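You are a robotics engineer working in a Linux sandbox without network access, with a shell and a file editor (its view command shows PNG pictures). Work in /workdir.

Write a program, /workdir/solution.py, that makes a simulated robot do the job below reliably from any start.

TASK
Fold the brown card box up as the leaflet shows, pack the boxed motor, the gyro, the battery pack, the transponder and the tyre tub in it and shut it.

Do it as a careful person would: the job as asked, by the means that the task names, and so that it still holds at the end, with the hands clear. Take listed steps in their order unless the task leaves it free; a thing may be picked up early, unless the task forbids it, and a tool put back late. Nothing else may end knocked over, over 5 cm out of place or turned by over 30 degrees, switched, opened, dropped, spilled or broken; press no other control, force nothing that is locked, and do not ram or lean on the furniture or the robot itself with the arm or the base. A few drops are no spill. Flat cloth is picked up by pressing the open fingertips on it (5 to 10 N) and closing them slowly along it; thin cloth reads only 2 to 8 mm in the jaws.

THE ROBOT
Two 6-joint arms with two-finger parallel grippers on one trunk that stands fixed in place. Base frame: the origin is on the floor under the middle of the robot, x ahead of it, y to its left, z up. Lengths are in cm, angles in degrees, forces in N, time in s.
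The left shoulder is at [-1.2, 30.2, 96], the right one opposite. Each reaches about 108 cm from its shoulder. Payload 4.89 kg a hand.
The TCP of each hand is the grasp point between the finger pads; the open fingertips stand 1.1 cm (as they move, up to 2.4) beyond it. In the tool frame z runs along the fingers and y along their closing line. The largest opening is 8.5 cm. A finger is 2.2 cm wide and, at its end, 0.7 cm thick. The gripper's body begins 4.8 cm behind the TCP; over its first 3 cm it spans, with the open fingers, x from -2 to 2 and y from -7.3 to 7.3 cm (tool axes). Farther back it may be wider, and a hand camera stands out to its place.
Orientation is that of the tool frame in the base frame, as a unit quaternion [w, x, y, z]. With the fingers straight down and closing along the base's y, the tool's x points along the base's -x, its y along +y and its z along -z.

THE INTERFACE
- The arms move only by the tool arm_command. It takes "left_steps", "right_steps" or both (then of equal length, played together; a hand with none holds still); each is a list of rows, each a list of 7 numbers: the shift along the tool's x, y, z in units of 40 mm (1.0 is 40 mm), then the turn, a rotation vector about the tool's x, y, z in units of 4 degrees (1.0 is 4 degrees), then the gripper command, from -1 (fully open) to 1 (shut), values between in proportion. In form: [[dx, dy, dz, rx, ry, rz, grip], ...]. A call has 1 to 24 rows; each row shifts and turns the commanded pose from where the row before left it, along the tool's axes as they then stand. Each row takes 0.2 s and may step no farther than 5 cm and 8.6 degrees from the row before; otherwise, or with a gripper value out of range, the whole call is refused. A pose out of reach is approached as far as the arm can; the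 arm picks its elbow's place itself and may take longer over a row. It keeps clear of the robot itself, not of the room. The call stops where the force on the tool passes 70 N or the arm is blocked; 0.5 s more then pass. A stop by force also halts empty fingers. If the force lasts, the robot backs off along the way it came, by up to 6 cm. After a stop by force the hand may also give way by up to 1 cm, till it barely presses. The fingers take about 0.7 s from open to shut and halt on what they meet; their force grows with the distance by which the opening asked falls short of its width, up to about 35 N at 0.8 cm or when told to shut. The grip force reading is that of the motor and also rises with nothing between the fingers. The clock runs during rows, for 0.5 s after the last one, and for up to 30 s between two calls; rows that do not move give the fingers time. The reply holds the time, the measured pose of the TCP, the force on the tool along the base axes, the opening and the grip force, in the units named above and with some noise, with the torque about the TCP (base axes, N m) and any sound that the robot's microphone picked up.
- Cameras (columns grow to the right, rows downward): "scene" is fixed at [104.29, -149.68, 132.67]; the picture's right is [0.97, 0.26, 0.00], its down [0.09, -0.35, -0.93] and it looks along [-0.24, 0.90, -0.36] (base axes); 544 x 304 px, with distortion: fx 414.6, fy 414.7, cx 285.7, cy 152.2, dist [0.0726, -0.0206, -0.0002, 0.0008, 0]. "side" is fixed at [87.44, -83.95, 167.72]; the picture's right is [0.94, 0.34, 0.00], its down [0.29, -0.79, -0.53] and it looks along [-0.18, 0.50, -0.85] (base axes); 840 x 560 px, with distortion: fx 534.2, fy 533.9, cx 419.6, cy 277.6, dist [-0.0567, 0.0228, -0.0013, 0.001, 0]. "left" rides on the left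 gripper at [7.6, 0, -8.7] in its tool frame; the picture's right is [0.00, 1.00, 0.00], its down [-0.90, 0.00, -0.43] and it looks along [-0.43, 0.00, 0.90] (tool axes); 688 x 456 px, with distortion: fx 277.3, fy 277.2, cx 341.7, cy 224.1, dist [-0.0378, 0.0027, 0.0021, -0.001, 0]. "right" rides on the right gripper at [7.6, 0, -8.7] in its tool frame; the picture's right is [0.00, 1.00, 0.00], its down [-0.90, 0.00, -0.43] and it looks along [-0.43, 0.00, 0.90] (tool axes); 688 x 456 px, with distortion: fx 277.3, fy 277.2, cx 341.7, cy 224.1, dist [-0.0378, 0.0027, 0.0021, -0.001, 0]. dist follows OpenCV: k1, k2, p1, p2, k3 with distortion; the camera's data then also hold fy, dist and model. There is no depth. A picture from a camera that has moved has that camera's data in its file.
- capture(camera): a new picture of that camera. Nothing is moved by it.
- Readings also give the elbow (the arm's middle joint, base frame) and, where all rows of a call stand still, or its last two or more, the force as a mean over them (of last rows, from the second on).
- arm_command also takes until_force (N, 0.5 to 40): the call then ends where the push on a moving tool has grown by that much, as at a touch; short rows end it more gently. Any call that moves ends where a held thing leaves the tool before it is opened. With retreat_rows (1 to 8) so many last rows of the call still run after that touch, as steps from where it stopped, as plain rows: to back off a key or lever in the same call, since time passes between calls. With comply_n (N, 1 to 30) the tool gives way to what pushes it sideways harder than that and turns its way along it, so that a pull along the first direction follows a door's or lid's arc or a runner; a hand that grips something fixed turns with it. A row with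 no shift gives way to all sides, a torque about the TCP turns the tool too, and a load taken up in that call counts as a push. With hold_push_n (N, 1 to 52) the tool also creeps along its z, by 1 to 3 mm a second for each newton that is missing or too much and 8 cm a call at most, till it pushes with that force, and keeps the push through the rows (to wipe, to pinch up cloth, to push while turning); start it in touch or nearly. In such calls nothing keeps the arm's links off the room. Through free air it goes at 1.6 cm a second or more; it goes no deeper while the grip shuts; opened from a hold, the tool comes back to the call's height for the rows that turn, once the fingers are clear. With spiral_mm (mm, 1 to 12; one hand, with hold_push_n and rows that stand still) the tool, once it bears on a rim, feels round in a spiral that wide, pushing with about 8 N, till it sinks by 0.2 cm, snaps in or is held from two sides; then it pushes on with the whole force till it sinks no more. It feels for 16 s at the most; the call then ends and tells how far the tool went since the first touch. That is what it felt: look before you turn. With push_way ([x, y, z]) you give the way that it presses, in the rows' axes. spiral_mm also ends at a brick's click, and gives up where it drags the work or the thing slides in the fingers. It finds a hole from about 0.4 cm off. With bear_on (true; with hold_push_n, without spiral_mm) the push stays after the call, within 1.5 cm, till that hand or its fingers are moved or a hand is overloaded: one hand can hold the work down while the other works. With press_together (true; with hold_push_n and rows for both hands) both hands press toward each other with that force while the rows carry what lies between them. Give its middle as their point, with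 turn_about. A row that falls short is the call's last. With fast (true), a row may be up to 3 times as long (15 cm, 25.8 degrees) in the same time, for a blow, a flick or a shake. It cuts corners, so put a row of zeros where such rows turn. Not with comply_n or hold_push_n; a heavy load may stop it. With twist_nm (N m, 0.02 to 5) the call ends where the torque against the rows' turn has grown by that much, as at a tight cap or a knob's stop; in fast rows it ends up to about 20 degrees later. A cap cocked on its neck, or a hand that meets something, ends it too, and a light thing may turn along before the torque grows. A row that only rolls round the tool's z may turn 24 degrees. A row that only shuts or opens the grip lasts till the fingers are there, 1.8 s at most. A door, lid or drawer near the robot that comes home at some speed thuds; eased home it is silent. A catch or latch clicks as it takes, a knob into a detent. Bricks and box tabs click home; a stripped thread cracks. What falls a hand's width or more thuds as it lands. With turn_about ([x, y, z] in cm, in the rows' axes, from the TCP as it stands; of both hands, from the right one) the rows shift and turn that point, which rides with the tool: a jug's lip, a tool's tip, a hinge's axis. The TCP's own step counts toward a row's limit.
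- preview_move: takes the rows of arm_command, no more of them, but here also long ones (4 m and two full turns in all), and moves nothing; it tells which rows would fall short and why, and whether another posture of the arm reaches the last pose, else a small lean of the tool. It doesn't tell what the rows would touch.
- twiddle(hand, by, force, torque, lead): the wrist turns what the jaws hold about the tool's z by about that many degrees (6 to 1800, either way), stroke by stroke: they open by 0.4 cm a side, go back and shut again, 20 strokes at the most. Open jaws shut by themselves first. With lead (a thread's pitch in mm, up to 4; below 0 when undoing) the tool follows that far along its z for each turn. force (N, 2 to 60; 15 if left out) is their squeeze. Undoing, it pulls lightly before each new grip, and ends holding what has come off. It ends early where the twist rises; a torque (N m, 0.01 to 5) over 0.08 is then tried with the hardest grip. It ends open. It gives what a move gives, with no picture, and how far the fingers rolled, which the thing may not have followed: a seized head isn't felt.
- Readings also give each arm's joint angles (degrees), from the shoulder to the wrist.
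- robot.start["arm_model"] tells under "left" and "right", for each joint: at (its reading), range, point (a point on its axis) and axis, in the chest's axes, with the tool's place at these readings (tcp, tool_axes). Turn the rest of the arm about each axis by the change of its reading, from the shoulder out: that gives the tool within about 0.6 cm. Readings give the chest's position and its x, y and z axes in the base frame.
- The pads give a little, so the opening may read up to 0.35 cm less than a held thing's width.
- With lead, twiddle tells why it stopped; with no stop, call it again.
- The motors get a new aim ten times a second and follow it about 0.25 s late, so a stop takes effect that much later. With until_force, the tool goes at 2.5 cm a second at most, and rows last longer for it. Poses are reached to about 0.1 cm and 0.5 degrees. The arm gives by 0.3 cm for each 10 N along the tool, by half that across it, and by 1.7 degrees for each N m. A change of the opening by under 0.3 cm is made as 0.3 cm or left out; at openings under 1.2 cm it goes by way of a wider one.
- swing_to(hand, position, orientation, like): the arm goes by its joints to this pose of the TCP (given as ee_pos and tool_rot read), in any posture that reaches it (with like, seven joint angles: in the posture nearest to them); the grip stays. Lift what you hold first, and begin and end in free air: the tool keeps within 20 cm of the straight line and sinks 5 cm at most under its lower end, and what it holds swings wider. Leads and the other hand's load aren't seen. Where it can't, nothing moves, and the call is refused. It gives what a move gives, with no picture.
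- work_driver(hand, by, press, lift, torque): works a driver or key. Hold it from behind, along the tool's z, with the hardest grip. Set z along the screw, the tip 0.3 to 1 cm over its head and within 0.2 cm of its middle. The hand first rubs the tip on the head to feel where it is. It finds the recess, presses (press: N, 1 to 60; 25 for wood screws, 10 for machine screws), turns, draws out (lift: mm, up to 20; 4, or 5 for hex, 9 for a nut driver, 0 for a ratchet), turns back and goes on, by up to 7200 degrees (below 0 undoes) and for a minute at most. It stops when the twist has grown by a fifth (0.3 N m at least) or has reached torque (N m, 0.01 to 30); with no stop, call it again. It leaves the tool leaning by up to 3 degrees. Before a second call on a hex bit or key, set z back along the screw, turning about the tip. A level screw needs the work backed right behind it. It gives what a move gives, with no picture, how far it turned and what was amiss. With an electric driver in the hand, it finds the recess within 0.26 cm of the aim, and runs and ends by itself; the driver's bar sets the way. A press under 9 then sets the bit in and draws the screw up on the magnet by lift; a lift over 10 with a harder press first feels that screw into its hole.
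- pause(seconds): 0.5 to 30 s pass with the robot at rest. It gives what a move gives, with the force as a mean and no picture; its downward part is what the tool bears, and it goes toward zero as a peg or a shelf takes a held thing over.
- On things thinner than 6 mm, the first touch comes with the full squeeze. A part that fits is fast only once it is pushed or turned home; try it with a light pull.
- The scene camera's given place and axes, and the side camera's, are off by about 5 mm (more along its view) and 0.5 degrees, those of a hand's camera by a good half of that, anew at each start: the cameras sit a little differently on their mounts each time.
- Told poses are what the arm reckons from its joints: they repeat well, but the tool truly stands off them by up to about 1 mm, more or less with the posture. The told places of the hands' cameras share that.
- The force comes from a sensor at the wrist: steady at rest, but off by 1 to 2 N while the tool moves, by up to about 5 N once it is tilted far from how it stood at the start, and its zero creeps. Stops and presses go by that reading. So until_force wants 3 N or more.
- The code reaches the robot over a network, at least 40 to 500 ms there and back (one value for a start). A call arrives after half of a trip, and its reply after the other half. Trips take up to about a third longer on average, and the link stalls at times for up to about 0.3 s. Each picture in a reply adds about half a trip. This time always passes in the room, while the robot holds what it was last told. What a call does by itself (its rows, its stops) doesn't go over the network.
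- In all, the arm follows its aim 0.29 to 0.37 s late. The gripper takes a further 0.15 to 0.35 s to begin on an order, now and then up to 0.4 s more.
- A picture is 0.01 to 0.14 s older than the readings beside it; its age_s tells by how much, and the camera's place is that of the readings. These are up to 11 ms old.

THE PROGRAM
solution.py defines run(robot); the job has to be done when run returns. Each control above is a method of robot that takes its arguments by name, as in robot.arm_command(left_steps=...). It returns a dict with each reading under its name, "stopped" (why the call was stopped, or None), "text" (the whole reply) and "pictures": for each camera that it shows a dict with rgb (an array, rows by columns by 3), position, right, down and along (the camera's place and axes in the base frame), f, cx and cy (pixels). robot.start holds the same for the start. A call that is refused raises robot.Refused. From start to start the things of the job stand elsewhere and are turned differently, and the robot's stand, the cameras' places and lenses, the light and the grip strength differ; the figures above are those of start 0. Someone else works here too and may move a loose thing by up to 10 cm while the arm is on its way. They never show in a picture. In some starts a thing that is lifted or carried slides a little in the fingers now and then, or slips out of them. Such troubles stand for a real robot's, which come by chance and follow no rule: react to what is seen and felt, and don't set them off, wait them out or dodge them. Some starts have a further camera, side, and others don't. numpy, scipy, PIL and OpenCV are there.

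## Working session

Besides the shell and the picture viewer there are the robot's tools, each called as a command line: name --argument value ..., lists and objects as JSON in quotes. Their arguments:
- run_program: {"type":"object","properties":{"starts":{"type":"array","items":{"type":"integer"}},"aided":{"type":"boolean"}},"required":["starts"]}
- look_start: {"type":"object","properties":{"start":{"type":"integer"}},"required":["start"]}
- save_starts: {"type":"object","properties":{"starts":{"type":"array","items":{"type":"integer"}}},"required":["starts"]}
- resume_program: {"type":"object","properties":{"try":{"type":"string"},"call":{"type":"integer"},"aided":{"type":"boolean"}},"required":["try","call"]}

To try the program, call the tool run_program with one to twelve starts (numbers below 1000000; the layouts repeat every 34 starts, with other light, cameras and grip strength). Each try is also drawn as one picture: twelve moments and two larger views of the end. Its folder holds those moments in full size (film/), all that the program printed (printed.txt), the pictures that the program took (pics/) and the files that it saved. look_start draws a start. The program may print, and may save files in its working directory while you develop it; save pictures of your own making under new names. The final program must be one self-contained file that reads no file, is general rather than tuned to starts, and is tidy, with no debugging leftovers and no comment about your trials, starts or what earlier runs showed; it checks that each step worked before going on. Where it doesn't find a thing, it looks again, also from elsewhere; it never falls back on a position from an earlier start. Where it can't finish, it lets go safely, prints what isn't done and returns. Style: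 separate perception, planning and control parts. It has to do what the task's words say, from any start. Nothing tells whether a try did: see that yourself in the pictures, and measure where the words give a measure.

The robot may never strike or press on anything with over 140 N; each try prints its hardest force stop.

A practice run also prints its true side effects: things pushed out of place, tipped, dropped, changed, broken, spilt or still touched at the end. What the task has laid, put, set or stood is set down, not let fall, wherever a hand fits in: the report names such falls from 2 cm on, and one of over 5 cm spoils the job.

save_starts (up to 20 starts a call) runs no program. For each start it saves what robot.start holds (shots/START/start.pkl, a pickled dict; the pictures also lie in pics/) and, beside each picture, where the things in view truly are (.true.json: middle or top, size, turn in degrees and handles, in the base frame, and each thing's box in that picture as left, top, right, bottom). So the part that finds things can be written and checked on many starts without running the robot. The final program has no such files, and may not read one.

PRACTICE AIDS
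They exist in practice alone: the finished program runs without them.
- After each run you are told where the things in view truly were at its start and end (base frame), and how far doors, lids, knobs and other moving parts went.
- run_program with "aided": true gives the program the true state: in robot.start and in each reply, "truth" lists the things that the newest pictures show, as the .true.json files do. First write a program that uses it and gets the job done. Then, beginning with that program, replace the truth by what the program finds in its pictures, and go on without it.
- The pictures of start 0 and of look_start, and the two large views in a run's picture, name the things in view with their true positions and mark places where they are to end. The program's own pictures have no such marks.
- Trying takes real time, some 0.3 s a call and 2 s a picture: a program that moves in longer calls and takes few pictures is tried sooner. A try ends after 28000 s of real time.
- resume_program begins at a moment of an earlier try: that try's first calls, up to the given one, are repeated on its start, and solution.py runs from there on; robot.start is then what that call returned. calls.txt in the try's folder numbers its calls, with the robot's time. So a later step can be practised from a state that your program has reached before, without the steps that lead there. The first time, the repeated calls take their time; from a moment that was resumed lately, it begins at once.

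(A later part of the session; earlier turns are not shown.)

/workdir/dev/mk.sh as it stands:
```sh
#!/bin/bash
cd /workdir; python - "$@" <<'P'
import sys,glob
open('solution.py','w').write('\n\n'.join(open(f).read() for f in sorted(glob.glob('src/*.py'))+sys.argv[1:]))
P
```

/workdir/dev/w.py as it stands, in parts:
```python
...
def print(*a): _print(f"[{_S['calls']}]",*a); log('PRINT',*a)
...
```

```bash
cd /workdir/dev; cat lg.sh; grep -n "wing" ../runs/085_start108/log.txt | cut -c1-60 | head; W=200 ./lg.sh 085_start108 | awk '/fold the left wing/{f=1} f{print} /fold the flap/{exit}' | cut -c1-170 | sed -e "s/truth {.*'left lid wing'/truth {..'left lid wing'/" | head -80
```

```text
#!/bin/bash
# dev/lg.sh run [from] [to]
awk -v a=${2:-0} -v b=${3:-99999} '{n=substr($1,2)+0; if (substr($1,1,1)!="[" || (n>=a && n<=b)) print}' /workdir/runs/$1/log.txt | grep -v "find_part\|press -> .* True" | sed 's/ cpu[0-2]$//; s/stopped in //; s/the commanded pose.*{/{/; s/array//g; s/'"'"'//g' | cut -c1-${W:-230}
110:[264 701s] take_up ======== fold the left wing up
122:[302 794s] fold_state -> {'left wing': 0} n1 truth {'rig
123:[302 794s] fold_state -> {'left wing': 6} n1 truth {'rig
124:[305 803s] fold_state -> {'left wing': 0} n2 truth {'lef
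125:[305 803s] fold_state -> {'left wing': 0} n2 truth {'lef
126:[305 803s] check_fold TROUBLE the card has not stayed as
127:[305 803s] PRINT Mishap: the card has not stayed as it s
135:[313 826s] take_up ======== fold the left wing up
147:[346 906s] fold_state -> {'left wing': 2} n1 truth {'rig
148:[346 906s] fold_state -> {'left wing': 4} n1 truth {'rig
[264 701s] take_up ======== fold the left wing up
[268 716s] check_place -> right boxerr [0.09 0.07] -0.1
[274 728s] check_place -> left boxerr [0.09 0.07] -0.1
[276 732s] take_up -> left rolled True hold [ 4.   14.71  2.95] lean 32
[280 738s] feel_level -> -0.326
[285 746s] meet_edge -> z1.15 out 0.66 F 8.4 1.0 over -0.1
[288 752s] feel_level -> 0.0184
[291 756s] meet_edge -> z1.51 out 0.20 F 10.0 2.5 over -0.1
[293 762s] lift_edge -> felt [-0.14  0.  ] False
[302 794s] fold_state -> {left wing: 0} n1 truth {right back ear: 93, left back ear: 92, right side: 90, left side: 90, wall top: 83}
[302 794s] fold_state -> {left wing: 6} n1 truth {right back ear: 93, left back ear: 92, right side: 90, left side: 90, wall top: 83}
[305 803s] fold_state -> {left wing: 0} n2 truth {left back ear: 92, left side: 90, right back ear: 93, right side: 90}
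[305 803s] fold_state -> {left wing: 0} n2 truth {left back ear: 92, left side: 90, right back ear: 93, right side: 90}
[305 803s] check_fold TROUBLE the card has not stayed as it should on trying to fold the left wing up
[305 803s] PRINT Mishap: the card has not stayed as it should on trying to fold the left wing up.
[313 826s] survey -> boxerr [-0.02  0.02] -0.0 at (51.2,14.4,91) boxed motor err [0.02 0.37] 2; gyro err [0.23 0.03] 1; battery pack err [-0.28 -0.17] -2; transponder err
[313 826s] take_up ======== fold the left wing up
[315 832s] check_place -> right boxerr [-0.02  0.02] -0.0
[321 845s] check_place -> left boxerr [-0.02  0.02] -0.0
[323 849s] take_up -> left rolled True hold [ 4.   14.71  2.95] lean 32
[326 854s] feel_level -> -0.126
[328 857s] meet_edge -> z1.35 out 0.78 F 10.3 3.4 over -0.2
[331 863s] feel_level -> 0.0496
[335 869s] meet_edge -> z1.52 out 0.35 F 10.3 1.6 over -0.2
[337 875s] lift_edge -> felt [-0.33 -0.  ] False
[346 906s] fold_state -> {left wing: 2} n1 truth {right back ear: 93, left back ear: 92, right side: 90, left side: 90, wall top: 84}
[346 906s] fold_state -> {left wing: 4} n1 truth {right back ear: 93, left back ear: 92, right side: 90, left side: 90, wall top: 84}
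[349 917s] fold_state -> {left wing: 0} n2 truth {left back ear: 92, left side: 90, right back ear: 93, right side: 90}
[349 917s] fold_state -> {left wing: 0} n2 truth {left back ear: 92, left side: 90, right back ear: 93, right side: 90}
[349 917s] check_fold TROUBLE the card has not stayed as it should on trying to fold the left wing up
[349 917s] PRINT Mishap: the card has not stayed as it should on trying to fold the left wing up.
[355 933s] survey -> boxerr [-0.02 -0.06] -0.1 at (51.2,14.4,91) boxed motor err [0.02 0.37] 2; gyro err [0.23 0.03] 1; battery pack err [-0.28 -0.17] -2; transponder err
[355 933s] take_up ======== fold the left wing up
[356 942s] check_place -> right boxerr [-0.02 -0.06] -0.1
[361 954s] check_place -> left boxerr [-0.02 -0.06] -0.1
[363 957s] take_up -> left rolled True hold [ 4.   14.71  2.95] lean 32
[367 963s] feel_level -> -0.242
[370 968s] meet_edge -> z1.24 out 0.80 F 10.8 1.1 over -0.3
[373 974s] feel_level -> 0.0084
[377 981s] meet_edge -> z1.51 out -0.20 F 9.5 1.8 over -0.3
[379 986s] lift_edge -> felt [0.12 0.  ] True
[388 1018s] fold_state -> {left wing: 98} n1 truth {right back ear: 92, left back ear: 92, left lid wing: 96, right side: 90, left side: 90, wall top: 84}
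[388 1018s] fold_state -> {left wing: 96} n1 truth {right back ear: 92, left back ear: 92, left lid wing: 96, right side: 90, left side: 90, wall top: 84}
[388 1018s] check_fold -> boxerr [-0.12 -0.02] 0.1
[388 1018s] take_up ======== fold the right wing up
[390 1023s] check_place -> right boxerr [-0.12 -0.02] 0.1
[396 1034s] check_place -> left boxerr [-0.12 -0.02] 0.1
[398 1038s] take_up -> left rolled False hold [-1.72 16.    2.8 ] lean 45
[401 1043s] feel_level -> 0.0596
[406 1051s] meet_edge -> z1.51 out -0.28 F 9.4 1.9 over -22.2
[408 1057s] lift_edge -> felt [-0.17  0.  ] True
[417 1087s] fold_state -> {right wing: 96} n1 truth {right back ear: 92, right lid wing: 96, right side: 90, left back ear: 92, wall top: 84, left lid wing: 96}
[417 1087s] fold_state -> {right wing: 96} n1 truth {right back ear: 92, right lid wing: 96, right side: 90, left back ear: 92, wall top: 84, left lid wing: 96}
[417 1087s] check_fold -> boxerr [-0.09 -0.02] 0.2
[417 1087s] take_up ======== fold the flap up
```

```bash
cd /workdir; cat src/f_planning.py
```

```text
# ======================================================================================
# Planning: which hand does what, and how it gets there
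# ======================================================================================

ENOUGH_ROOM = 2.5
LEAST_ROOM = 0.6
HOLD_APPROACH = 9.0
ARM_GAP = 1.0


@dataclass
class Sweep:
    """A path of one arm with the space that it takes."""
    hand: str
    path: list
    balls: tuple
    room: float


def sweep_of(room, hand, path, step=2.5, angle=12.0, slack=0.0):
    """The sweep of a path, or None if the arm cannot follow it."""
    fine = refined(path, step, angle)
    joints = joints_for(hand, [point.place for point in fine], slack)
    if np.isnan(joints).any() or (len(fine) > 1 and np.abs(np.diff(joints, axis=0)).max() > 60):
        return None
    balls = arm_balls(hand, joints, [point.width for point in fine])
    return Sweep(hand, path, balls, room.clearance(balls).min())


def is_clear(room, hand, path, blocks, slack=0.0):
    """Whether the arm can follow the path close by the blocks."""
    sweep = sweep_of(room, hand, path, 2.0, slack=slack)
    return bool(sweep) and sweep.room > LEAST_ROOM * (1 - slack) and block_clearance(sweep.balls, blocks).min() > -0.3 - slack


def balls_at(hand, points):
    return arm_balls(hand, joints_for(hand, [point.place for point in points], slack=1.0),
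                     [point.width for point in points])


def joined(*groups):
    """Several groups of balls as one posture."""
    return (np.concatenate([centres.reshape(-1, 3) for centres, _ in groups])[None],
            np.concatenate([np.tile(radii, len(centres)) for centres, radii in groups]))


def thinned(balls, spacing=2.0):
    """The postures that differ from the last kept one by more than spacing."""
    centres, radii = balls
    kept = [centres[0]]
    for posture in centres[1:]:
        if all(np.abs(posture - earlier).max() > spacing for earlier in kept):
            kept.append(posture)
    return np.array(kept), radii + spacing / 4


def standing_on(point, lean, way, roll):
    """Shut fingers that lean toward way and stand with their lowest edge over a point of a level face."""
    along = -Z * cos(lean) - heading(way) * sin(lean)
    corner = (FINGER_THICKNESS if roll % 180 else PAD_HALF_WIDTH) * sin(lean)
    return fingertip_at(point + corner * Z, along, turn(along, roll) @ heading(way + 90), 0.0)


def flat_holds(spots):
    """Shut fingers that stand on the spots of a flat panel and lean every way, with their costs."""
    leans = [(0, way) for way in (0, 45)] + list(itertools.product((18, 32, 45), range(0, 360, 30)))
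    for spot, (lean, way), roll in itertools.product(spots, leans, (0, 90, 180, 270)):
        yield (lean / (56 if roll % 180 else 90) + 0.04 * np.hypot(*(spot - np.mean(spots, 0))),
               standing_on(np.array([*spot, CARD]), lean, way, roll))


def wall_holds():
    """Shut fingers that bear on the top of the front wall, with their costs."""
    for rank, lean in enumerate(WALL_LEANS):
        yield from ((0.3 * rank, point) for point in (on_front_wall(lean), on_front_wall(lean).rolled()))


@cache
def holds_on(panel):
    """The costs and the poses of all holds on a panel."""
    costs, points = zip(*(flat_holds(HOLD_SPOTS[panel]) if panel in HOLD_SPOTS else wall_holds()))
    return np.array(costs), np.array([point.place for point in points])


def hold_room(room, hand, places, blocks, work):
    """The clearance of each holding pose, on the card and above it, from all that is about."""
    least = np.full(len(places), -np.inf)
    raised = places.copy()
    raised[:, 2, 3] += HOLD_APPROACH
    low, high = joints_for(hand, places), joints_for(hand, raised)
    fine = np.flatnonzero(np.abs(low - high).max(1) < 40)
    if len(fine):
        balls = arm_balls(hand, low[fine], 0.0)
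        least[fine] = np.minimum.reduce([room.clearance(balls), room.clearance(arm_balls(hand, high[fine], 0.0)),
                                         block_clearance(balls, blocks) + 1.0])
        fine = fine[least[fine] > LEAST_ROOM]
    if len(fine):
        finish = (work.balls[0][-1:], work.balls[1])
        least[fine] = np.minimum.reduce([least[fine], ball_clearance(arm_balls(hand, low[fine], 0.0), thinned(work.balls)),
                                         ball_clearance(arm_balls(hand, high[fine], 0.0), finish)])
    return least


def placed(path, place, rolled=False):
    return [(point.rolled() if rolled else point).moved(place) for point in path]


@dataclass
class Teamwork:
    """The hand that works a step, which way round it does, and where the other holds; all in the box's frame.

    together holds the paths, by hand, on which both go on afterwards, if any; balls are the space that they take.
    """
    hand: str
    rolled: bool
    hold: Waypoint
    balls: tuple
    together: dict = None


def plan_fold(room, box, step):
    """Shares a fold out between the hands, or None."""
    works = [(sweep_of(room, hand, placed(step.path, box.place, rolled)), rolled) for hand in HANDS for rolled in (False, True)]
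    works = sorted((pair for pair in works if pair[0] and pair[0].room > LEAST_ROOM), key=lambda pair: -pair[0].room)
    blocks = [block for folds in step.passes for block in box.folded(folds).blocks(without=(step.held,))]
    costs, places = holds_on(step.held)
    best = (-np.inf, None)
    on_table = room.inside((box.place @ places)[:, :3] @ (0, 0, tip_length(0.0), 1)) > 2.4
    for work, rolled in works:
        least = hold_room(room, other(work.hand), box.place @ places, blocks, work)
        scores = np.where(on_table & (least > LEAST_ROOM), 2 * np.minimum(least, min(work.room, ENOUGH_ROOM)) - costs, -np.inf)
        if scores.max() > best[0]:
            hold = Waypoint(places[scores.argmax()], 0.0)
            taken = joined(work.balls, balls_at(other(work.hand), [hold.moved(box.place)]))
            best = (scores.max(), Teamwork(work.hand, rolled, hold, taken))
    return best[1]


def plan_shutting(room, box):
    """Shares the shutting out between the hands, or None."""
    best = (LEAST_ROOM, None)
    for rank, lean in enumerate(WALL_LEANS):
        lid_path, flap_path = tuck_strokes(lean)
        hold = on_front_wall(lean)
        lid_path, flap_path = refined_together([[SHUTTING.path[0], *SHUTTING.path, *lid_path],
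                                                [hold.shifted(HOLD_APPROACH * Z), *[hold] * len(SHUTTING.path), *flap_path]], 3, 12)
        for hand, rolled, turned in itertools.product(HANDS, (False, True), (False, True)):
            first = sweep_of(room, hand, placed(lid_path, box.place, rolled), 9, 30)
            second = first and sweep_of(room, other(hand), placed(flap_path, box.place, turned), 9, 30)
            if second:
                apart = min(ball_clearance((one[None], first.balls[1]), (two[None], second.balls[1]))[0]
                            for one, two in zip(first.balls[0], second.balls[0]))
                score = min(first.room, second.room, apart, ENOUGH_ROOM) - 0.3 * rank
                if score > best[0]:
                    paths = [placed(path, np.eye(4), way) for path, way in zip(tuck_strokes(lean), (rolled, turned))]
                    best = (score, Teamwork(hand, rolled, hold.rolled() if turned else hold, joined(first.balls, second.balls),
                                            dict(zip((hand, other(hand)), paths))))
    return best[1]


def plan_step(room, box, step):
    return plan_shutting(room, box) if step is SHUTTING else plan_fold(room, box, step)


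def joint_leg(first, last):
    return np.linspace(first, last, 2 + int((np.abs(last - first) * (1, 1, 1, 0.5, 0.5, 0.3)).max() / 1.5))


def search_route(ends, is_free):
    """Postures that lead from one end to the other by free legs, found by growing a tree from each; or None."""
    random, trees = np.random.default_rng(0), [[[end]] for end in ends]
    for attempt in range(900):
        near, far = trees[::-1] if attempt % 2 else trees
        branch = near[int(len(near) * random.random() ** 2)]
        stride = random.choice((6, 14, 30)) * ((0, -0.3, 0, 0, 0, 0) + random.normal(size=6) * (1, 0.7, 0.7, 1, 0.7, 1))
        stop = np.clip(branch[-1] + stride, JOINT_LOW + 3, JOINT_HIGH - 8)
        if is_free(stop, stop) and is_free(branch[-1], stop):
            near.append([*branch, stop])
            meeting = min(far, key=lambda candidate: np.abs(candidate[-1] - stop).max())
            if is_free(stop, meeting[-1]):
                stops = [*branch, stop, *meeting[::-1]][::-1 if attempt % 2 else 1]
                route = [0]
                while route[-1] < len(stops) - 1:
                    route.append(next(index for index in range(len(stops) - 1, 0, -1)
                                      if index == route[-1] + 1 or is_free(stops[route[-1]], stops[index])))
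                return [stops[index] for index in route]
    return None


def plan_travel(room, hand, start, goal, blocks, other_balls=None):
    """A path through free air from one waypoint to another, or None."""
    ends = joints_for(hand, [start.place, goal.place], slack=1.0)
    if np.isnan(ends).any() or (other_balls and ball_clearance(balls_at(hand, [goal]), other_balls)[0] < 0):
        return None
    blocks = [*blocks, room.slab()]

    def free_room(joints):
        least = np.inf
        for width in {start.width, goal.width}:
            balls = arm_balls(hand, joints, width)
            least = np.minimum(least, np.minimum(room.clearance(balls), block_clearance(balls, blocks)))
            if other_balls:
                least = np.minimum(least, ball_clearance(balls, other_balls) - ARM_GAP)
        return least

    at_ends = free_room(ends) - 0.15

    def is_free(*stops):
        if np.isnan(stops).any():
            return False
        joints = np.concatenate([joint_leg(first, last) for first, last in zip(stops, stops[1:])])
        needed = np.minimum(ENOUGH_ROOM, (at_ends + 0.04 * np.abs(joints[:, None] - ends).max(2)).min(1))
        return np.isfinite(joints_for(hand, arm_chain(hand, joints)[-1], slack=1.0)).all() and (free_room(joints) >= needed).all()

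    tops = [joints_for(hand, [shifted(point.place, rise * Z) for point in (start, goal)]) for rise in (6, 12, 20, 30)]
    routes = ([ends[0], *between, ends[1]] for between in [[], *(top[part] for top in tops for part in ([0], [1], [0, 1]))])
    route = next((route for route in routes if is_free(*route)), None) or search_route(ends, is_free)
    if route is None:
        return None
    path = [start]
    for place in arm_chain(hand, np.concatenate([joint_leg(*leg) for leg in zip(route, route[1:])]))[-1][:-1]:
        if not is_near(path[-1].place, place, 2.4, 4.5):
            path.append(Waypoint(place, goal.width))
    return path[1:] + [goal]


def rest_places(room, hand, start, work, other_balls):
    """Poses for a hand that is not needed, clear of the other's work, the best first."""
    bends = ((-25, 120), (-15, 105), (0, 90), (-25, 105), (-20, 90), (-15, 80))
    joints = np.array([(swivel, lift, elbow, lift + elbow, 90, 0)
                       for swivel in range(-70, 60, 10) for lift, elbow in bends], float)
    balls, places = arm_balls(hand, joints, OPEN), arm_chain(hand, joints)[-1]
    least = np.minimum.reduce([3 * room.clearance(balls), ball_clearance(balls, thinned(work, 4.0)) - ARM_GAP,
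                               3 * ball_clearance(balls, other_balls)])
    order = np.argsort(np.linalg.norm(places[:, :3, 3] - start.place[:3, 3], axis=1) / 8 - np.minimum(least, 15))
    return [Waypoint(places[index], start.width) for index in order if least[index] > ENOUGH_ROOM][:6]


def view_places(room, hand, start, target, distance, blocks, wide=None, unlike=()):
    """Poses from which the hand's camera sees the target past its fingers, with their costs, the best first.

    wide is the direction that the long side of the picture should have, if any; unlike holds poses to keep away from.
    """
    leans = [(0, 0), *itertools.product((15, 30, 45, 58), range(0, 360, 30))]
    places, costs = [], []
    for (lean, way), roll in itertools.product(leans, range(0, 360, 30)):
        sight = -Z * cos(lean) - heading(way) * sin(lean)
        rotation = frame(sight, heading(roll)) @ turn(Y, CLEAR_SIGHT)
        places.append(pose(target - distance * sight - rotation @ CAMERA_PLACE, rotation))
        costs.append(lean / 20 + (0 if wide is None else 4 * (1 - np.dot(wide, rotation[:, 1]) ** 2)))
    joints = joints_for(hand, places, slack=-0.5)
    fine = np.flatnonzero(np.isfinite(joints[:, 0]))
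    if not len(fine):
        return []
    balls = arm_balls(hand, joints[fine], OPEN)
    fine = fine[np.minimum(room.clearance(balls), block_clearance(balls, blocks)) > 2 * ENOUGH_ROOM]
    views = [(costs[index] + gap(start.place, places[index])[1] / 150
              + sum(max(0.0, 100 - gap(place, places[index])[1]) / 25
                    + 15 * max(0.0, place[:3, 2] @ places[index][:3, 2] - cos(45)) for place in unlike),
              Waypoint(places[index], start.width)) for index in fine]
    return sorted(views, key=lambda view: view[0])


def sight_balls(view, target):
    """Balls that cover what a camera at this pose needs free to see the target."""
    eye = carry(view.place, CAMERA_PLACE)
    return np.linspace(eye, target, 6)[None], np.linspace(4, 14, 6)
```

```bash
cd /workdir; cat src/f_planning_places.py
```

```text
# ======================================================================================
# Planning: where the box and the parts go
# ======================================================================================

PART_REACH = 3.0
DRAG_LENGTH = 5.0
SLOTS = [(4.1, 3.4), (4.1, -2.4), (-1.2, 3.4), (-1.2, -2.4)]
ROUND_SLOT = (-5.8, 0.5)
STOWAGE = ((-8.3, -5.6), (8.3, 6.9))


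def clear_of_fixtures(room, box, places):
    """For each place, how far the card would keep from the leaflet and the wall."""
    rim = box.at(np.eye(4)).rim()[::2]
    return block_clearance((rim @ np.swapaxes(places[:, :3, :3], 1, 2) + places[:, None, :3, 3], 0.0), room.fixtures())


def lies_safely(room, places):
    """For each place, whether the box's floor and lid would lie well on the table."""
    return np.min([room.inside(places[:, :3] @ (0, y, 0, 1)) for y in (-WALL_Y, LID_Y, (LID_Y + FLAP_Y) / 2)], 0) > 4.0


def ease_of(room, places, path):
    """For each place of the box, how much room and joint travel the better hand has left along the path."""
    keys = path[::max(1, len(path) // 9)] + path[-1:]
    best = np.full(len(places), -np.inf)
    for hand, rolled in itertools.product(HANDS, (False, True)):
        poses = places[:, None] @ np.array([point.place for point in placed(keys, np.eye(4), rolled)])
        joints = joints_for(hand, poses.reshape(-1, 4, 4)).reshape(len(places), len(keys), 6)
        fine = np.flatnonzero(np.isfinite(joints).all((1, 2)) & (np.ptp(joints[..., 5], axis=1) < 200) & (best < 5))
        if len(fine):
            balls = arm_balls(hand, joints[fine].reshape(-1, 6), np.tile([point.width for point in keys], len(fine)))
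            travel = np.minimum(joints[fine] - JOINT_LOW, JOINT_HIGH - joints[fine]).min((1, 2))
            best[fine] = np.maximum(best[fine], np.minimum(room.clearance(balls).reshape(len(fine), -1).min(1), travel / 4))
    return best


def plan_steps(room, box, steps, hitches):
    """The space that the hands take for all the steps, or None if one of them cannot be done here.

    hitches counts how often each step could not be done at other places; the likeliest to fail are tried first.
    """
    boxes = dict(zip(steps, itertools.accumulate(steps, lambda before, step: before.folded(step.result), initial=box)))
    taken = []
    for step in sorted(steps, key=lambda step: -hitches[step]):
        team = plan_step(room, boxes[step], step)
        if team is None:
            hitches[step] += 1
            return None
        taken.append(team.balls)
    return joined(*taken)


def plan_place(room, box, steps):
    """A place for the box with room for the steps, not far from where it is, and the space that they take; or None."""
    facing = bearing(box.place[:3, 0]) - bearing(room.table[:3, 0])
    grid = np.array(list(itertools.product(np.arange(14.0, 84, 2), np.arange(6.0, 28, 1.5), facing + np.arange(-65, 66, 5))))
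    places = np.array([box.place, *(moved_on_table(room.table, change) for change in grid)])
    costs = np.r_[-1.0, (np.linalg.norm(places[1:, :3, 3] - box.place[:3, 3], axis=1) + np.abs(grid[:, 2] - facing) / 2) / 25]
    places, costs = (column[lies_safely(room, places)] for column in (places, costs))
    ease = np.minimum(clear_of_fixtures(room, box, places), 5.0)
    for path in [step.path for step in steps[::-1]] + (list(tuck_strokes(WALL_LEANS[0])) if SHUTTING in steps else []):
        places, costs, ease = (column[ease > LEAST_ROOM + 0.4] for column in (places, costs, ease))
        ease = np.minimum(ease, ease_of(room, places, path))
    tried, hitches = [], Counter()
    for place in (places[index] for index in np.argsort(costs - ease) if ease[index] > LEAST_ROOM + 0.4):
        if len(tried) < 50 and all(not is_near(place, earlier, 3, 7) for earlier in tried):
            tried.append(place)
            taken = plan_steps(room, box.at(place), steps, hitches)
            if taken:
                return place, taken
    return None


def finger_turn(start, end):
    """Card that is slid by pressing on it lags behind the fingers, so they turn farther than it should."""
    return np.clip(2.2 * turn_between(start, end)[2], -50, 50)


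def plan_route(room, box, goal):
    """Places along which the box slides to the goal, drawn away from the leaflet on the way if need be.

    Card that is slid by pressing on it turns only while it moves, so it goes to and fro if the way is short.
    """
    along, back = room.table[:3, :2].T
    missing = abs(finger_turn(box.place, goal)) / 1.5 - gap(box.place, goal)[0]
    strokes = 0 if box.is_locked else int(max(0.0, missing) / 10 + 0.8)
    shares = np.linspace(0, 1, 4 * max(strokes, 2) + 1)
    sway = np.copysign(3.0, (goal - box.place)[:3, 3] @ along) * sin(360 * strokes * shares)
    routes = [np.array([shifted(blend(box.place, goal, share), aside * along - detour * sin(180 * share ** 0.6) * back)
                        for share, aside in zip(shares, sway)]) for detour in (0, 3, 6)]
    return max(routes, key=lambda route: min(clear_of_fixtures(room, box, route[1:]).min(), 1.0)
               - 9 * (not lies_safely(room, route[1:]).all()))


def slide_paths(box, route):
    """Paths of a hand that takes the box along the route: by its front wall, or else by pressing on its floor."""
    if box.is_locked:
        grip = FRONT_CREASE.pad((0.15, 2.8), 0, 1.0).opened(3.0)
        return [[(grip.rolled() if rolled else grip).moved(place) for place in route] for rolled in (False, True)]
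    angles = np.linspace(-0.5, 0.5, len(route)) * finger_turn(route[0], route[-1])
    return [[fingertip_at(place[:3, 3] + CARD * Z, -Z, turn(Z, start + angle) @ box.place[:3, 0], OPEN)
             for place, angle in zip(route, angles)] for start in range(0, 360, 180 if box.folds else 45)]


def plan_slide(room, box, route):
    """The sweep of the hand that slides the box, from above its start to above its end, or None."""
    sweeps = [sweep_of(room, hand, [path[0].shifted(HOLD_APPROACH * Z), *path, path[-1].shifted(HOLD_APPROACH * Z)])
              for path in slide_paths(box, route) for hand in HANDS]
    return max((sweep for sweep in sweeps if sweep and sweep.room > LEAST_ROOM), key=lambda sweep: sweep.room, default=None)


def card_balls(box, places):
    """Balls that cover the card at these places."""
    dots = box.at(np.eye(4)).dots()
    return np.array([carry(place, dots) for place in places]), np.full(len(dots), 1.5)


def room_around(points, taken):
    """How far a part at each of the points would keep from the space taken."""
    points, (centres, radii) = np.reshape(points, (-1, 1, 3)) + Z, joined(taken)
    low = centres[0, :, 2] - radii < points[..., 2].max() + 8
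    return ball_clearance((points, np.array([PART_REACH])), (centres[:, low], radii[low]))


def parking_places(room, start, near, taken, others):
    """Free places on the table, with their costs, not far from the point near; a hand can take a part there from above."""
    spots = carry(room.table, list(itertools.product(np.arange(5.0, 96, 2), np.arange(5.0, 46, 2), [0])))
    free = np.minimum(room_around(spots, taken), block_clearance((spots[:, None], PART_REACH), room.fixtures()))
    for place in others:
        free = np.minimum(free, np.linalg.norm(spots - place[:3, 3], axis=1) - 2 * PART_REACH)
    upright = np.array([pose(spot) for spot in spots])
    ease = np.min([ease_of(room, upright, [fingertip_at(up * Z, -Z, closing, 5.0) for up in (0.5, 9)]) for closing in (X, Y)], 0)
    costs = np.linalg.norm(spots - near, axis=1) / 25 - np.minimum(free, 5.0) - 0.3 * np.minimum(ease, 3.0)
    picked = []
    for index in np.argsort(costs):
        if free[index] > 1.5 and ease[index] > LEAST_ROOM and len(picked) < 12 and all(
                np.linalg.norm(spots[index] - spots[earlier]) > 4 for earlier in picked):
            picked.append(index)
    return [(costs[index] + abs(angle) / 200, pose(spots[index], turn(Z, angle) @ start[:3, :3]))
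            for index in picked for angle in range(-135, 181, 45)]


def stowage_room(part, place):
    """How far a part at this place in the box's frame keeps from where the wings and the flap come down."""
    points = carry(place, part.waist)[:, :2]
    return min((points - STOWAGE[0]).min(), (STOWAGE[1] - points).min())


def off_slot(part, place):
    """How far a part at this place in the box's frame is off the slots, which leave room for all."""
    if part.is_round:
        return np.linalg.norm(place[:2, 3] - ROUND_SLOT)
    return np.linalg.norm(place[:2, 3] - SLOTS, axis=1).min() + 2 * abs(place[0, 0])


def slot_places(room, box, part, leeway):
    """Places in the box for a part, within leeway of a slot, with their costs; those by the side wall go first."""
    others = box.at(np.eye(4)).load_blocks(without=part)
    spots = [*SLOTS, ROUND_SLOT, *itertools.product(np.arange(-6.2, 6.3, 0.4), np.arange(-3.9, 5.2, 0.6))]
    choices = []
    for spot, angle in itertools.product(spots, (90,) if part.is_round else (90, 0)):
        place = pose((*spot, CARD), turn(Z, angle))
        free = min(stowage_room(part, place) + 0.4, block_clearance((carry(place, part.waist)[None], 0.0), others)[0])
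        if off_slot(part, place) < leeway and free > 0.6 and room.inside(carry(box.place, place[:3, 3])) > 0.5:
            choices.append((off_slot(part, place) - 4 * min(free, 1.0) + 1.5 * (spot[0] < 1.5), place))
    picked = []
    for cost, place in sorted(choices, key=lambda choice: choice[0]):
        if len(picked) < 14 and not any(is_near(place, earlier, 1.5, 45) for _, earlier in picked):
            picked.append((cost, place))
    return [(cost, box.place @ place @ pose(np.zeros(3), turn(Z, angle)))
            for cost, place in picked for angle in range(0, 360, 30 if part.is_round else 180)]


def grasp_on(part, angle, lean, depth=np.inf):
    """The fingers close along angle, and reach no farther than depth beyond the part's near end."""
    closing, ahead = heading(angle), np.copysign(1, lean) * heading(angle + 90)
    half_length = part.size[0 if abs(sin(angle)) > 0.7 else 1] / 2
    reach, lean = min(0.8 * abs(sin(lean)), depth - half_length), abs(lean)
    sides = part.waist[part.waist @ ahead < reach + 2.6] @ closing
    tip = reach * ahead + (sides.min() + sides.max()) / 2 * closing + (0.75 + 0.8 * sin(lean)) * Z
    return fingertip_at(tip, ahead * sin(lean) - Z * cos(lean), closing, np.ptp(sides))


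def grasps_on(part, rough=False):
    """The ways to hold a part, in its frame, with their costs; rough ones reach farther, but may turn it."""
    angles = range(0, 360, 30 if part.is_round else 90)
    grasps = [(abs(lean) / 30, grasp_on(part, angle, lean)) for angle in angles for lean in (0, 15, -15, 30, -30, 44, -44, 56, -56)]
    for angle, twist, lean, depth in itertools.product(angles, (0, 12, -12, 24, -24), (44, -44, 56, -56), (2.0, 1.3)):
        if rough and not (part.is_round and (twist or depth < 2)):
            grasps.append((5 - depth + abs(twist) / 12 + abs(lean) / 30, grasp_on(part, angle + twist, lean, depth)))
    return [(cost + (grasp.width > part.size[1] + 1), grasp) for cost, grasp in grasps]


@dataclass
class Transfer:
    """A hand's grasp on a part, in the part's frame, and how it takes the part from start to goal."""
    part: Part
    hand: str
    grasp: Waypoint
    spare: float
    start: np.ndarray
    goal: np.ndarray
    height: float = 0.0

    def approach(self):
        around = self.grasp.moved(self.start).opened(self.grasp.width + self.spare)
        return [around.drawn_back(4.0).shifted(5 * Z), around.drawn_back(1.0).shifted(2.5 * Z), around]

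    def carriage(self):
        ends = [self.grasp.moved(place) for place in (self.start, self.goal)]
        return [ends[0], *(end.shifted(self.height * Z) for end in ends), ends[1]]

    def retreat(self):
        loose = self.grasp.moved(self.goal).opened(self.grasp.width + 0.9)
        return [loose, loose.shifted(HOLD_APPROACH * Z)]


def plan_transfers(room, part, start, goals, blocks, rough=False):
    """Yields ways to take the part from start to one of the goals, which come with costs; the cheapest first."""
    def passes_over(transfer):
        corners = carry(np.linalg.inv(transfer.grasp.place), part.corners)
        high = np.array([carry(point.place, corners) for point in refined(transfer.carriage()[1:3], 1.0, 12)])
        return block_clearance((high, 0.0), blocks + room.fixtures()).min() > 1.8

    choices = []
    for hand, (cost, grasp) in itertools.product(HANDS, grasps_on(part, rough) if goals else []):
        takes = (Transfer(part, hand, grasp, spare, start, start) for spare in (2.6, 1.4))
        take = next((take for take in takes if is_clear(room, hand, take.approach(), blocks)), None)
        if take:
            ends = joints_for(hand, [goal @ grasp.place for _, goal in goals])
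            choices += [(cost - take.spare / 2 + more + gap(start, goal)[1] / 300, replace(take, goal=goal))
                        for (more, goal), end in zip(goals, ends) if np.isfinite(end).all()]
    for _, transfer in sorted(choices, key=lambda choice: choice[0])[:1500]:
        if is_clear(room, transfer.hand, transfer.retreat(), blocks):
            lifts = filter(passes_over, (replace(transfer, height=height) for height in (5.0, 8.5, 13.0, 18.0)))
            yield from itertools.islice((lift for lift in lifts if is_clear(room, lift.hand, lift.carriage(), blocks)), 1)


def corrected(room, transfer, seen, blocks):
    """The transfer made to begin where the part is seen, as nearly as the arm can follow; or None."""
    starts = (seen, pose(seen[:3, 3], transfer.start[:3, :3]), transfer.start)
    for start in starts if is_near(seen, transfer.start, 2.0, 20.0) else ():
        change = replace(transfer, start=start)
        if is_near(start, seen, 0.5, 9.0) and is_clear(room, change.hand, change.approach() + change.carriage(), blocks, 0.4):
            return change
    return None


def plan_fetchings(room, part, start, stops, goals, blocks):
    """Yields ways to take the part to one of the stops, from which it can then be taken on to one of the goals."""
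    leads_on = {}
    for transfer in plan_transfers(room, part, start, stops if goals else [], blocks, rough=True):
        stop = transfer.goal[:3, 3 if part.is_round else slice(4)].tobytes()
        if stop not in leads_on:
            leads_on[stop] = next(plan_transfers(room, part, transfer.goal, goals, blocks), None)
        if leads_on[stop]:
            yield transfer


def plan_drag(room, part, start, blocks):
    """A hand and the path on which its fingertips press on the part and draw it toward the table's middle, or None."""
    inset = np.array(part.size[:2]) / 2 - 1.1
    spots = [carry(start, (*(inset * side), part.size[2])) for side in itertools.product((-1, 0, 1), repeat=2)]
    choices = []
    for hand in HANDS:
        toward = bearing(SHOULDER[hand] - start[:3, 3])
        keys = list(itertools.product(spots, range(32, 69, 6), toward + np.arange(-92, 93, 4), range(0, 360, 90)))
        touches = [standing_on(*key) for key in keys]
        joints = joints_for(hand, [touch.place for touch in touches], slack=0.5)
        fine = np.flatnonzero(np.isfinite(joints[:, 0]))
        for index, least in zip(fine, room.clearance(arm_balls(hand, joints[fine], 0.0)) if len(fine) else []):
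            depth = np.dot(start[:3, 3] - keys[index][0], heading(toward))
            choices.append((min(least, 2.0) + 0.6 * depth + min(joints[index, 2], 20) / 15, hand, touches[index]))
    middle = bearing(carry(room.table, (Room.LENGTH / 2, 10, 0)) - start[:3, 3])
    ways = [way for way in DRAG_LENGTH * np.array([heading(middle + aside) for aside in (0, 25, -25, 50, -50)])
            if block_clearance((carry(shifted(start, way), part.waist)[None], 0.0), blocks + room.fixtures())[0] > 1.0]
    for (_, hand, touch), way in itertools.product(sorted(choices, key=lambda choice: -choice[0])[:60], ways):
        path = [touch.drawn_back(3.0).shifted(4 * Z), touch.shifted(Z), touch, touch.shifted(way), touch.shifted(way + 4 * Z)]
        if is_clear(room, hand, path, blocks, slack=0.5):
            return hand, path
    return None
```

```bash
cd /workdir; python - <<'P'
import glob,re,os
rows=[]
for f in sorted(glob.glob('runs/0[78]*/log.txt')):
    run=f.split('/')[1]
    if run<'078': continue
    title=None;seq=[]
    for l in open(f):
        m=re.search(r'take_up ======== (.*)',l)
        if m: title=m.group(1);seq=[]
        m=re.search(r'feel_level -> (\S+)',l)
        if m: seq.append('L'+m.group(1)[:5])
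        m=re.search(r'meet_edge -> z(\S+) out (\S+) F (\S+) (\S+) over (\S+)',l)
        if m: seq.append(f'z{m.group(1)} o{m.group(2)} Fz{m.group(4)}'); over=float(m.group(5))
        m=re.search(r'lift_edge -> felt .* (True|False)',l)
        if m and over>-3: rows.append((over,run,title[:22],m.group(1),' '.join(seq)))
        if 'lift_edge TROUBLE' in l: rows.append((99,run,title[:22],'TR',' '.join(seq)))
for r in sorted(rows): print(*r)
P
```

```text
Traceback (most recent call last):
  File "<stdin>", line 15, in <module>
NameError: name 'over' is not defined
```

```bash
cd /workdir; cat > dev/edges.py <<'P'
import glob,re,os,sys
rows=[]
for f in sorted(glob.glob('/workdir/runs/*/log.txt')):
    run=f.split('/')[3]
    if run<sys.argv[1]: continue
    title=None;seq=[];over=-99
    for l in open(f):
        m=re.search(r'take_up ======== (.*)',l)
        if m: title=m.group(1);seq=[];over=-99
        m=re.search(r'feel_level -> (\S+)',l)
        if m: seq.append('L'+m.group(1)[:5])
        m=re.search(r'meet_edge -> z(\S+) out (\S+) F (\S+) (\S+) over (\S+)',l)
        if m: seq.append(f'z{m.group(1)} o{m.group(2)} Fz{m.group(4)}'); over=float(m.group(5))
        m=re.search(r'lift_edge -> felt .* (True|False)',l)
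        if m and (over>-3 or m.group(1)=='False'): rows.append((over,run,title[5:18],m.group(1),' '.join(seq)))
        if 'lift_edge TROUBLE' in l: rows.append((99,run,title[5:18],'TR',' '.join(seq)))
for r in sorted(rows): print(*r)
P
python dev/edges.py 079
```

```text
-24.4 085_start107 the right win False L-0.00 z1.46 o-0.16 Fz2.0
-22.9 084_start33 the right win False L-0.05 z1.47 o-0.11 Fz1.8
-21.2 084_start33 the right sid False L-0.00 z1.53 o-0.23 Fz-0.1
-21.2 085_start104 the right sid False L0.003 z1.51 o-0.17 Fz0.6
-21.1 085_start107 the right sid False L-0.04 z1.45 o-0.21 Fz1.7
-20.8 085_start102 the right sid False L-0.03 z1.49 o-0.17 Fz0.3
-9.4 085_start107 the flap up False L-0.00 z1.49 o-0.17 Fz4.2
-1.0 084_start11 the left side True L0.024 z1.50 o-0.20 Fz2.5
-0.3 085_start108 the left wing True L-0.24 z1.24 o0.80 Fz1.1 L0.008 z1.51 o-0.20 Fz1.8
-0.2 084_start32 the left wing False LNone z1.25 o0.24 Fz-0.7 L0.007 z1.48 o-0.49 Fz3.2
-0.2 085_start108 the left wing False L-0.12 z1.35 o0.78 Fz3.4 L0.049 z1.52 o0.35 Fz1.6
-0.1 085_start108 the left wing False L-0.32 z1.15 o0.66 Fz1.0 L0.018 z1.51 o0.20 Fz2.5
-0.0 084_start26 the flap up True L-0.02 z1.47 o-0.02 Fz4.3
-0.0 085_start102 the left wing True LNone z1.23 o-0.03 Fz0.7 L0.263 z1.49 o-0.10 Fz0.7
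0.3 084_start26 the left side True LNone z1.19 o0.12 Fz-0.7 L0.054 z1.52 o-0.33 Fz3.4
0.7 085_start108 the left side True LNone z1.21 o-0.18 Fz0.6 L0.274 z1.25 o-0.21 Fz1.7
0.7 085_start109 the left side True LNone z1.22 o-0.18 Fz-0.7 L0.279 z1.26 o-0.17 Fz0.8
0.7 085_start110 the left wing True LNone z1.18 o-0.31 Fz0.6 L0.248 z1.21 o-0.33 Fz2.2
0.9 085_start107 the left side True LNone z1.25 o-0.18 Fz-0.5 L0.252 z1.21 o-0.20 Fz-0.8
0.9 085_start112 the left side True LNone z1.23 o-0.16 Fz0.1 L0.287 z1.30 o-0.22 Fz-1.2
1.0 085_start102 the left side True LNone z1.20 o-0.45 Fz-0.1 L0.279 z1.26 o-0.44 Fz0.3
1.0 085_start104 the left side True LNone z1.23 o-0.23 Fz-0.6 L0.288 z1.25 o-0.27 Fz-0.3
1.1 085_start104 the left wing True LNone z1.24 o-0.13 Fz0.3 L0.214 z1.13 o-0.16 Fz0.5
1.1 085_start110 the left side True LNone z1.24 o-0.10 Fz0.2 L0.270 z1.26 o-0.13 Fz-0.1
1.3 084_start33 the left side True LNone z1.23 o-0.35 Fz-0.4 L0.288 z1.22 o-0.35 Fz-0.2
1.6 084_start33 the left wing True LNone z1.14 o-0.40 Fz2.1 L0.247 z1.27 o-0.41 Fz1.7
1.6 085_start112 the left wing True LNone z1.22 o-0.32 Fz0.5 L0.280 z1.30 o-0.32 Fz0.2
2.2 084_start32 the left side True z1.24 o-0.18 Fz-0.1
2.4 085_start109 the left wing True z1.28 o-0.42 Fz0.2
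3.0 085_start107 the left wing True z1.22 o-0.43 Fz-0.3
3.5 085_start105 the left side True z1.17 o-0.16 Fz-0.7
5.2 085_start103 the left side True z1.15 o-0.13 Fz-0.6
5.2 085_start111 the left side True z1.23 o-0.31 Fz-0.1
5.9 084_start11 the left wing True z1.28 o-0.30 Fz-0.1
7.6 085_start105 the left wing True z1.21 o-0.29 Fz0.1
7.7 085_start111 the left wing True z1.18 o-0.14 Fz-0.1
8.0 084_start26 the left wing True z1.25 o-0.48 Fz0.4
8.0 085_start103 the left wing True z1.19 o-0.25 Fz1.0
```

```bash
cd /workdir/dev; cat ld.py | head -60; python - <<'P'
exec(open('/workdir/dev/ld.py').read())
import cv2
ims=[cv2.imread(f'/workdir/shots/{s}/pics/000_scene.png') for s in (4,28)]
cv2.imwrite('/workdir/tmp/m.png',np.vstack([cv2.resize(i,None,fx=1.6,fy=1.6) for i in ims]))
P
./mk.sh dev/w.py
```

```text
import sys,types,pickle,time,glob,json,os
os.environ.setdefault('OMP_NUM_THREADS','1')
sys.path.insert(0,'/workdir/dev')
import numpy as np, cv2
from vis import truth,loadpic
m=types.ModuleType('sol'); sys.modules['sol']=m
exec(compile('\n\n'.join(open(f).read() for f in sorted(glob.glob('/workdir/src/*.py'))),'/workdir/tmp/all.py','exec'),m.__dict__)
open('/workdir/tmp/all.py','w').write('\n\n'.join(open(f).read() for f in sorted(glob.glob('/workdir/src/*.py'))))
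from sol import *
np.set_printoptions(precision=2,suppress=True,linewidth=200)
def startpics(s,side=False):
    d=pickle.load(open(f'/workdir/shots/{s}/start.pkl','rb'))
    return [Picture(c,p) for c,p in d['pictures'].items() if side or c!='side']
D={1:10,3:10,9:10,16:10,23:5,26:5}
def truetable(s): s%=34; return pose(74*Z,turn(Z,0 if s in(4,11,26,28) else -45))@pose([20,15+D.get(s,0),0])
def trueleaf(s):
    l=truth(s%34).get("card box leaflet")
    if not l: return truetable(s)@pose((50,34.8,0))
    R=turn(Z,l['yaw']); c=np.array([*l['centre'][:2],74.])
    return pose(c,R)@pose((0,-7.2,0))
def trueroom(s): return Room(truetable(s),trueleaf(s))
def runpics(run,first=1,last=9999):
    out=[]
    for f in sorted(glob.glob(f'/workdir/runs/{run}/pics/[0-9][0-9][0-9]*_*.png')):
        n,c=os.path.basename(f)[:-4].split('_')[:2]
        if first<=int(n)<=last: p=Picture(c,loadpic(f)); p.n=int(n); out.append(p)
    return out
def rel(A,B):
    M=np.linalg.inv(A)@B; return np.array([M[0,3],M[1,3],bearing(M[:3,0])])
def callpics(run):
    """pictures by call number"""
    calls=[int(l.split()[0]) for l in open(f'/workdir/runs/{run}/calls.txt') if 'capture' in l]
    fs=[f for f in sorted(glob.glob(f'/workdir/runs/{run}/pics/[0-9][0-9][0-9]*_*.png'),key=lambda f:int(os.path.basename(f).split('_')[0])) if not os.path.basename(f).startswith('000')]
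    return dict(zip(calls[-len(fs):],fs))
def pic(f,mounts={},warm={}):
    c=os.path.basename(f)[:-4].split('_')[1]; return Picture(c,loadpic(f),mounts.get(c,np.eye(4)),warm.get(c))
def mount(t,r): return pose(t,Rotation.from_rotvec(r,degrees=True).as_matrix())
def overlay(p,box,marks=True,room=None,col=(0,255,0)):
    im=np.uint8(p.rgb[:,:,::-1]).copy(); M=box.motions()
    for n,pa in PANELS.items():
        for u in p.project(carry(M[n],pa.rim[0])):
            if np.isfinite(u).all(): cv2.circle(im,tuple(np.int32(u*16)),12,col,-1,cv2.LINE_AA,4)
    if marks:
        for u in m.outline_marks(p,p.cardness(room),box,5)[1]: cv2.circle(im,tuple(np.int32(u*16)),24,(0,0,255),-1,cv2.LINE_AA,4)
    return im
def sheet(ims,cols=3,s=.7,labels=None,out='/workdir/tmp/m.png'):
    ims=[cv2.resize(i,(int(688*s),int(456*s)),interpolation=cv2.INTER_AREA) for i in ims]
    for i,l in zip(ims,labels or []): cv2.putText(i,str(l),(5,18),0,.6,(255,0,255),2)
    while len(ims)%cols: ims.append(ims[0]*0)
    cv2.imwrite(out,np.vstack([np.hstack(ims[i:i+cols]) for i in range(0,len(ims),cols)]))
def folds_after(n):
    f={}
    for s in FOLDING[:n]: f.update(s.result)
    return f
```

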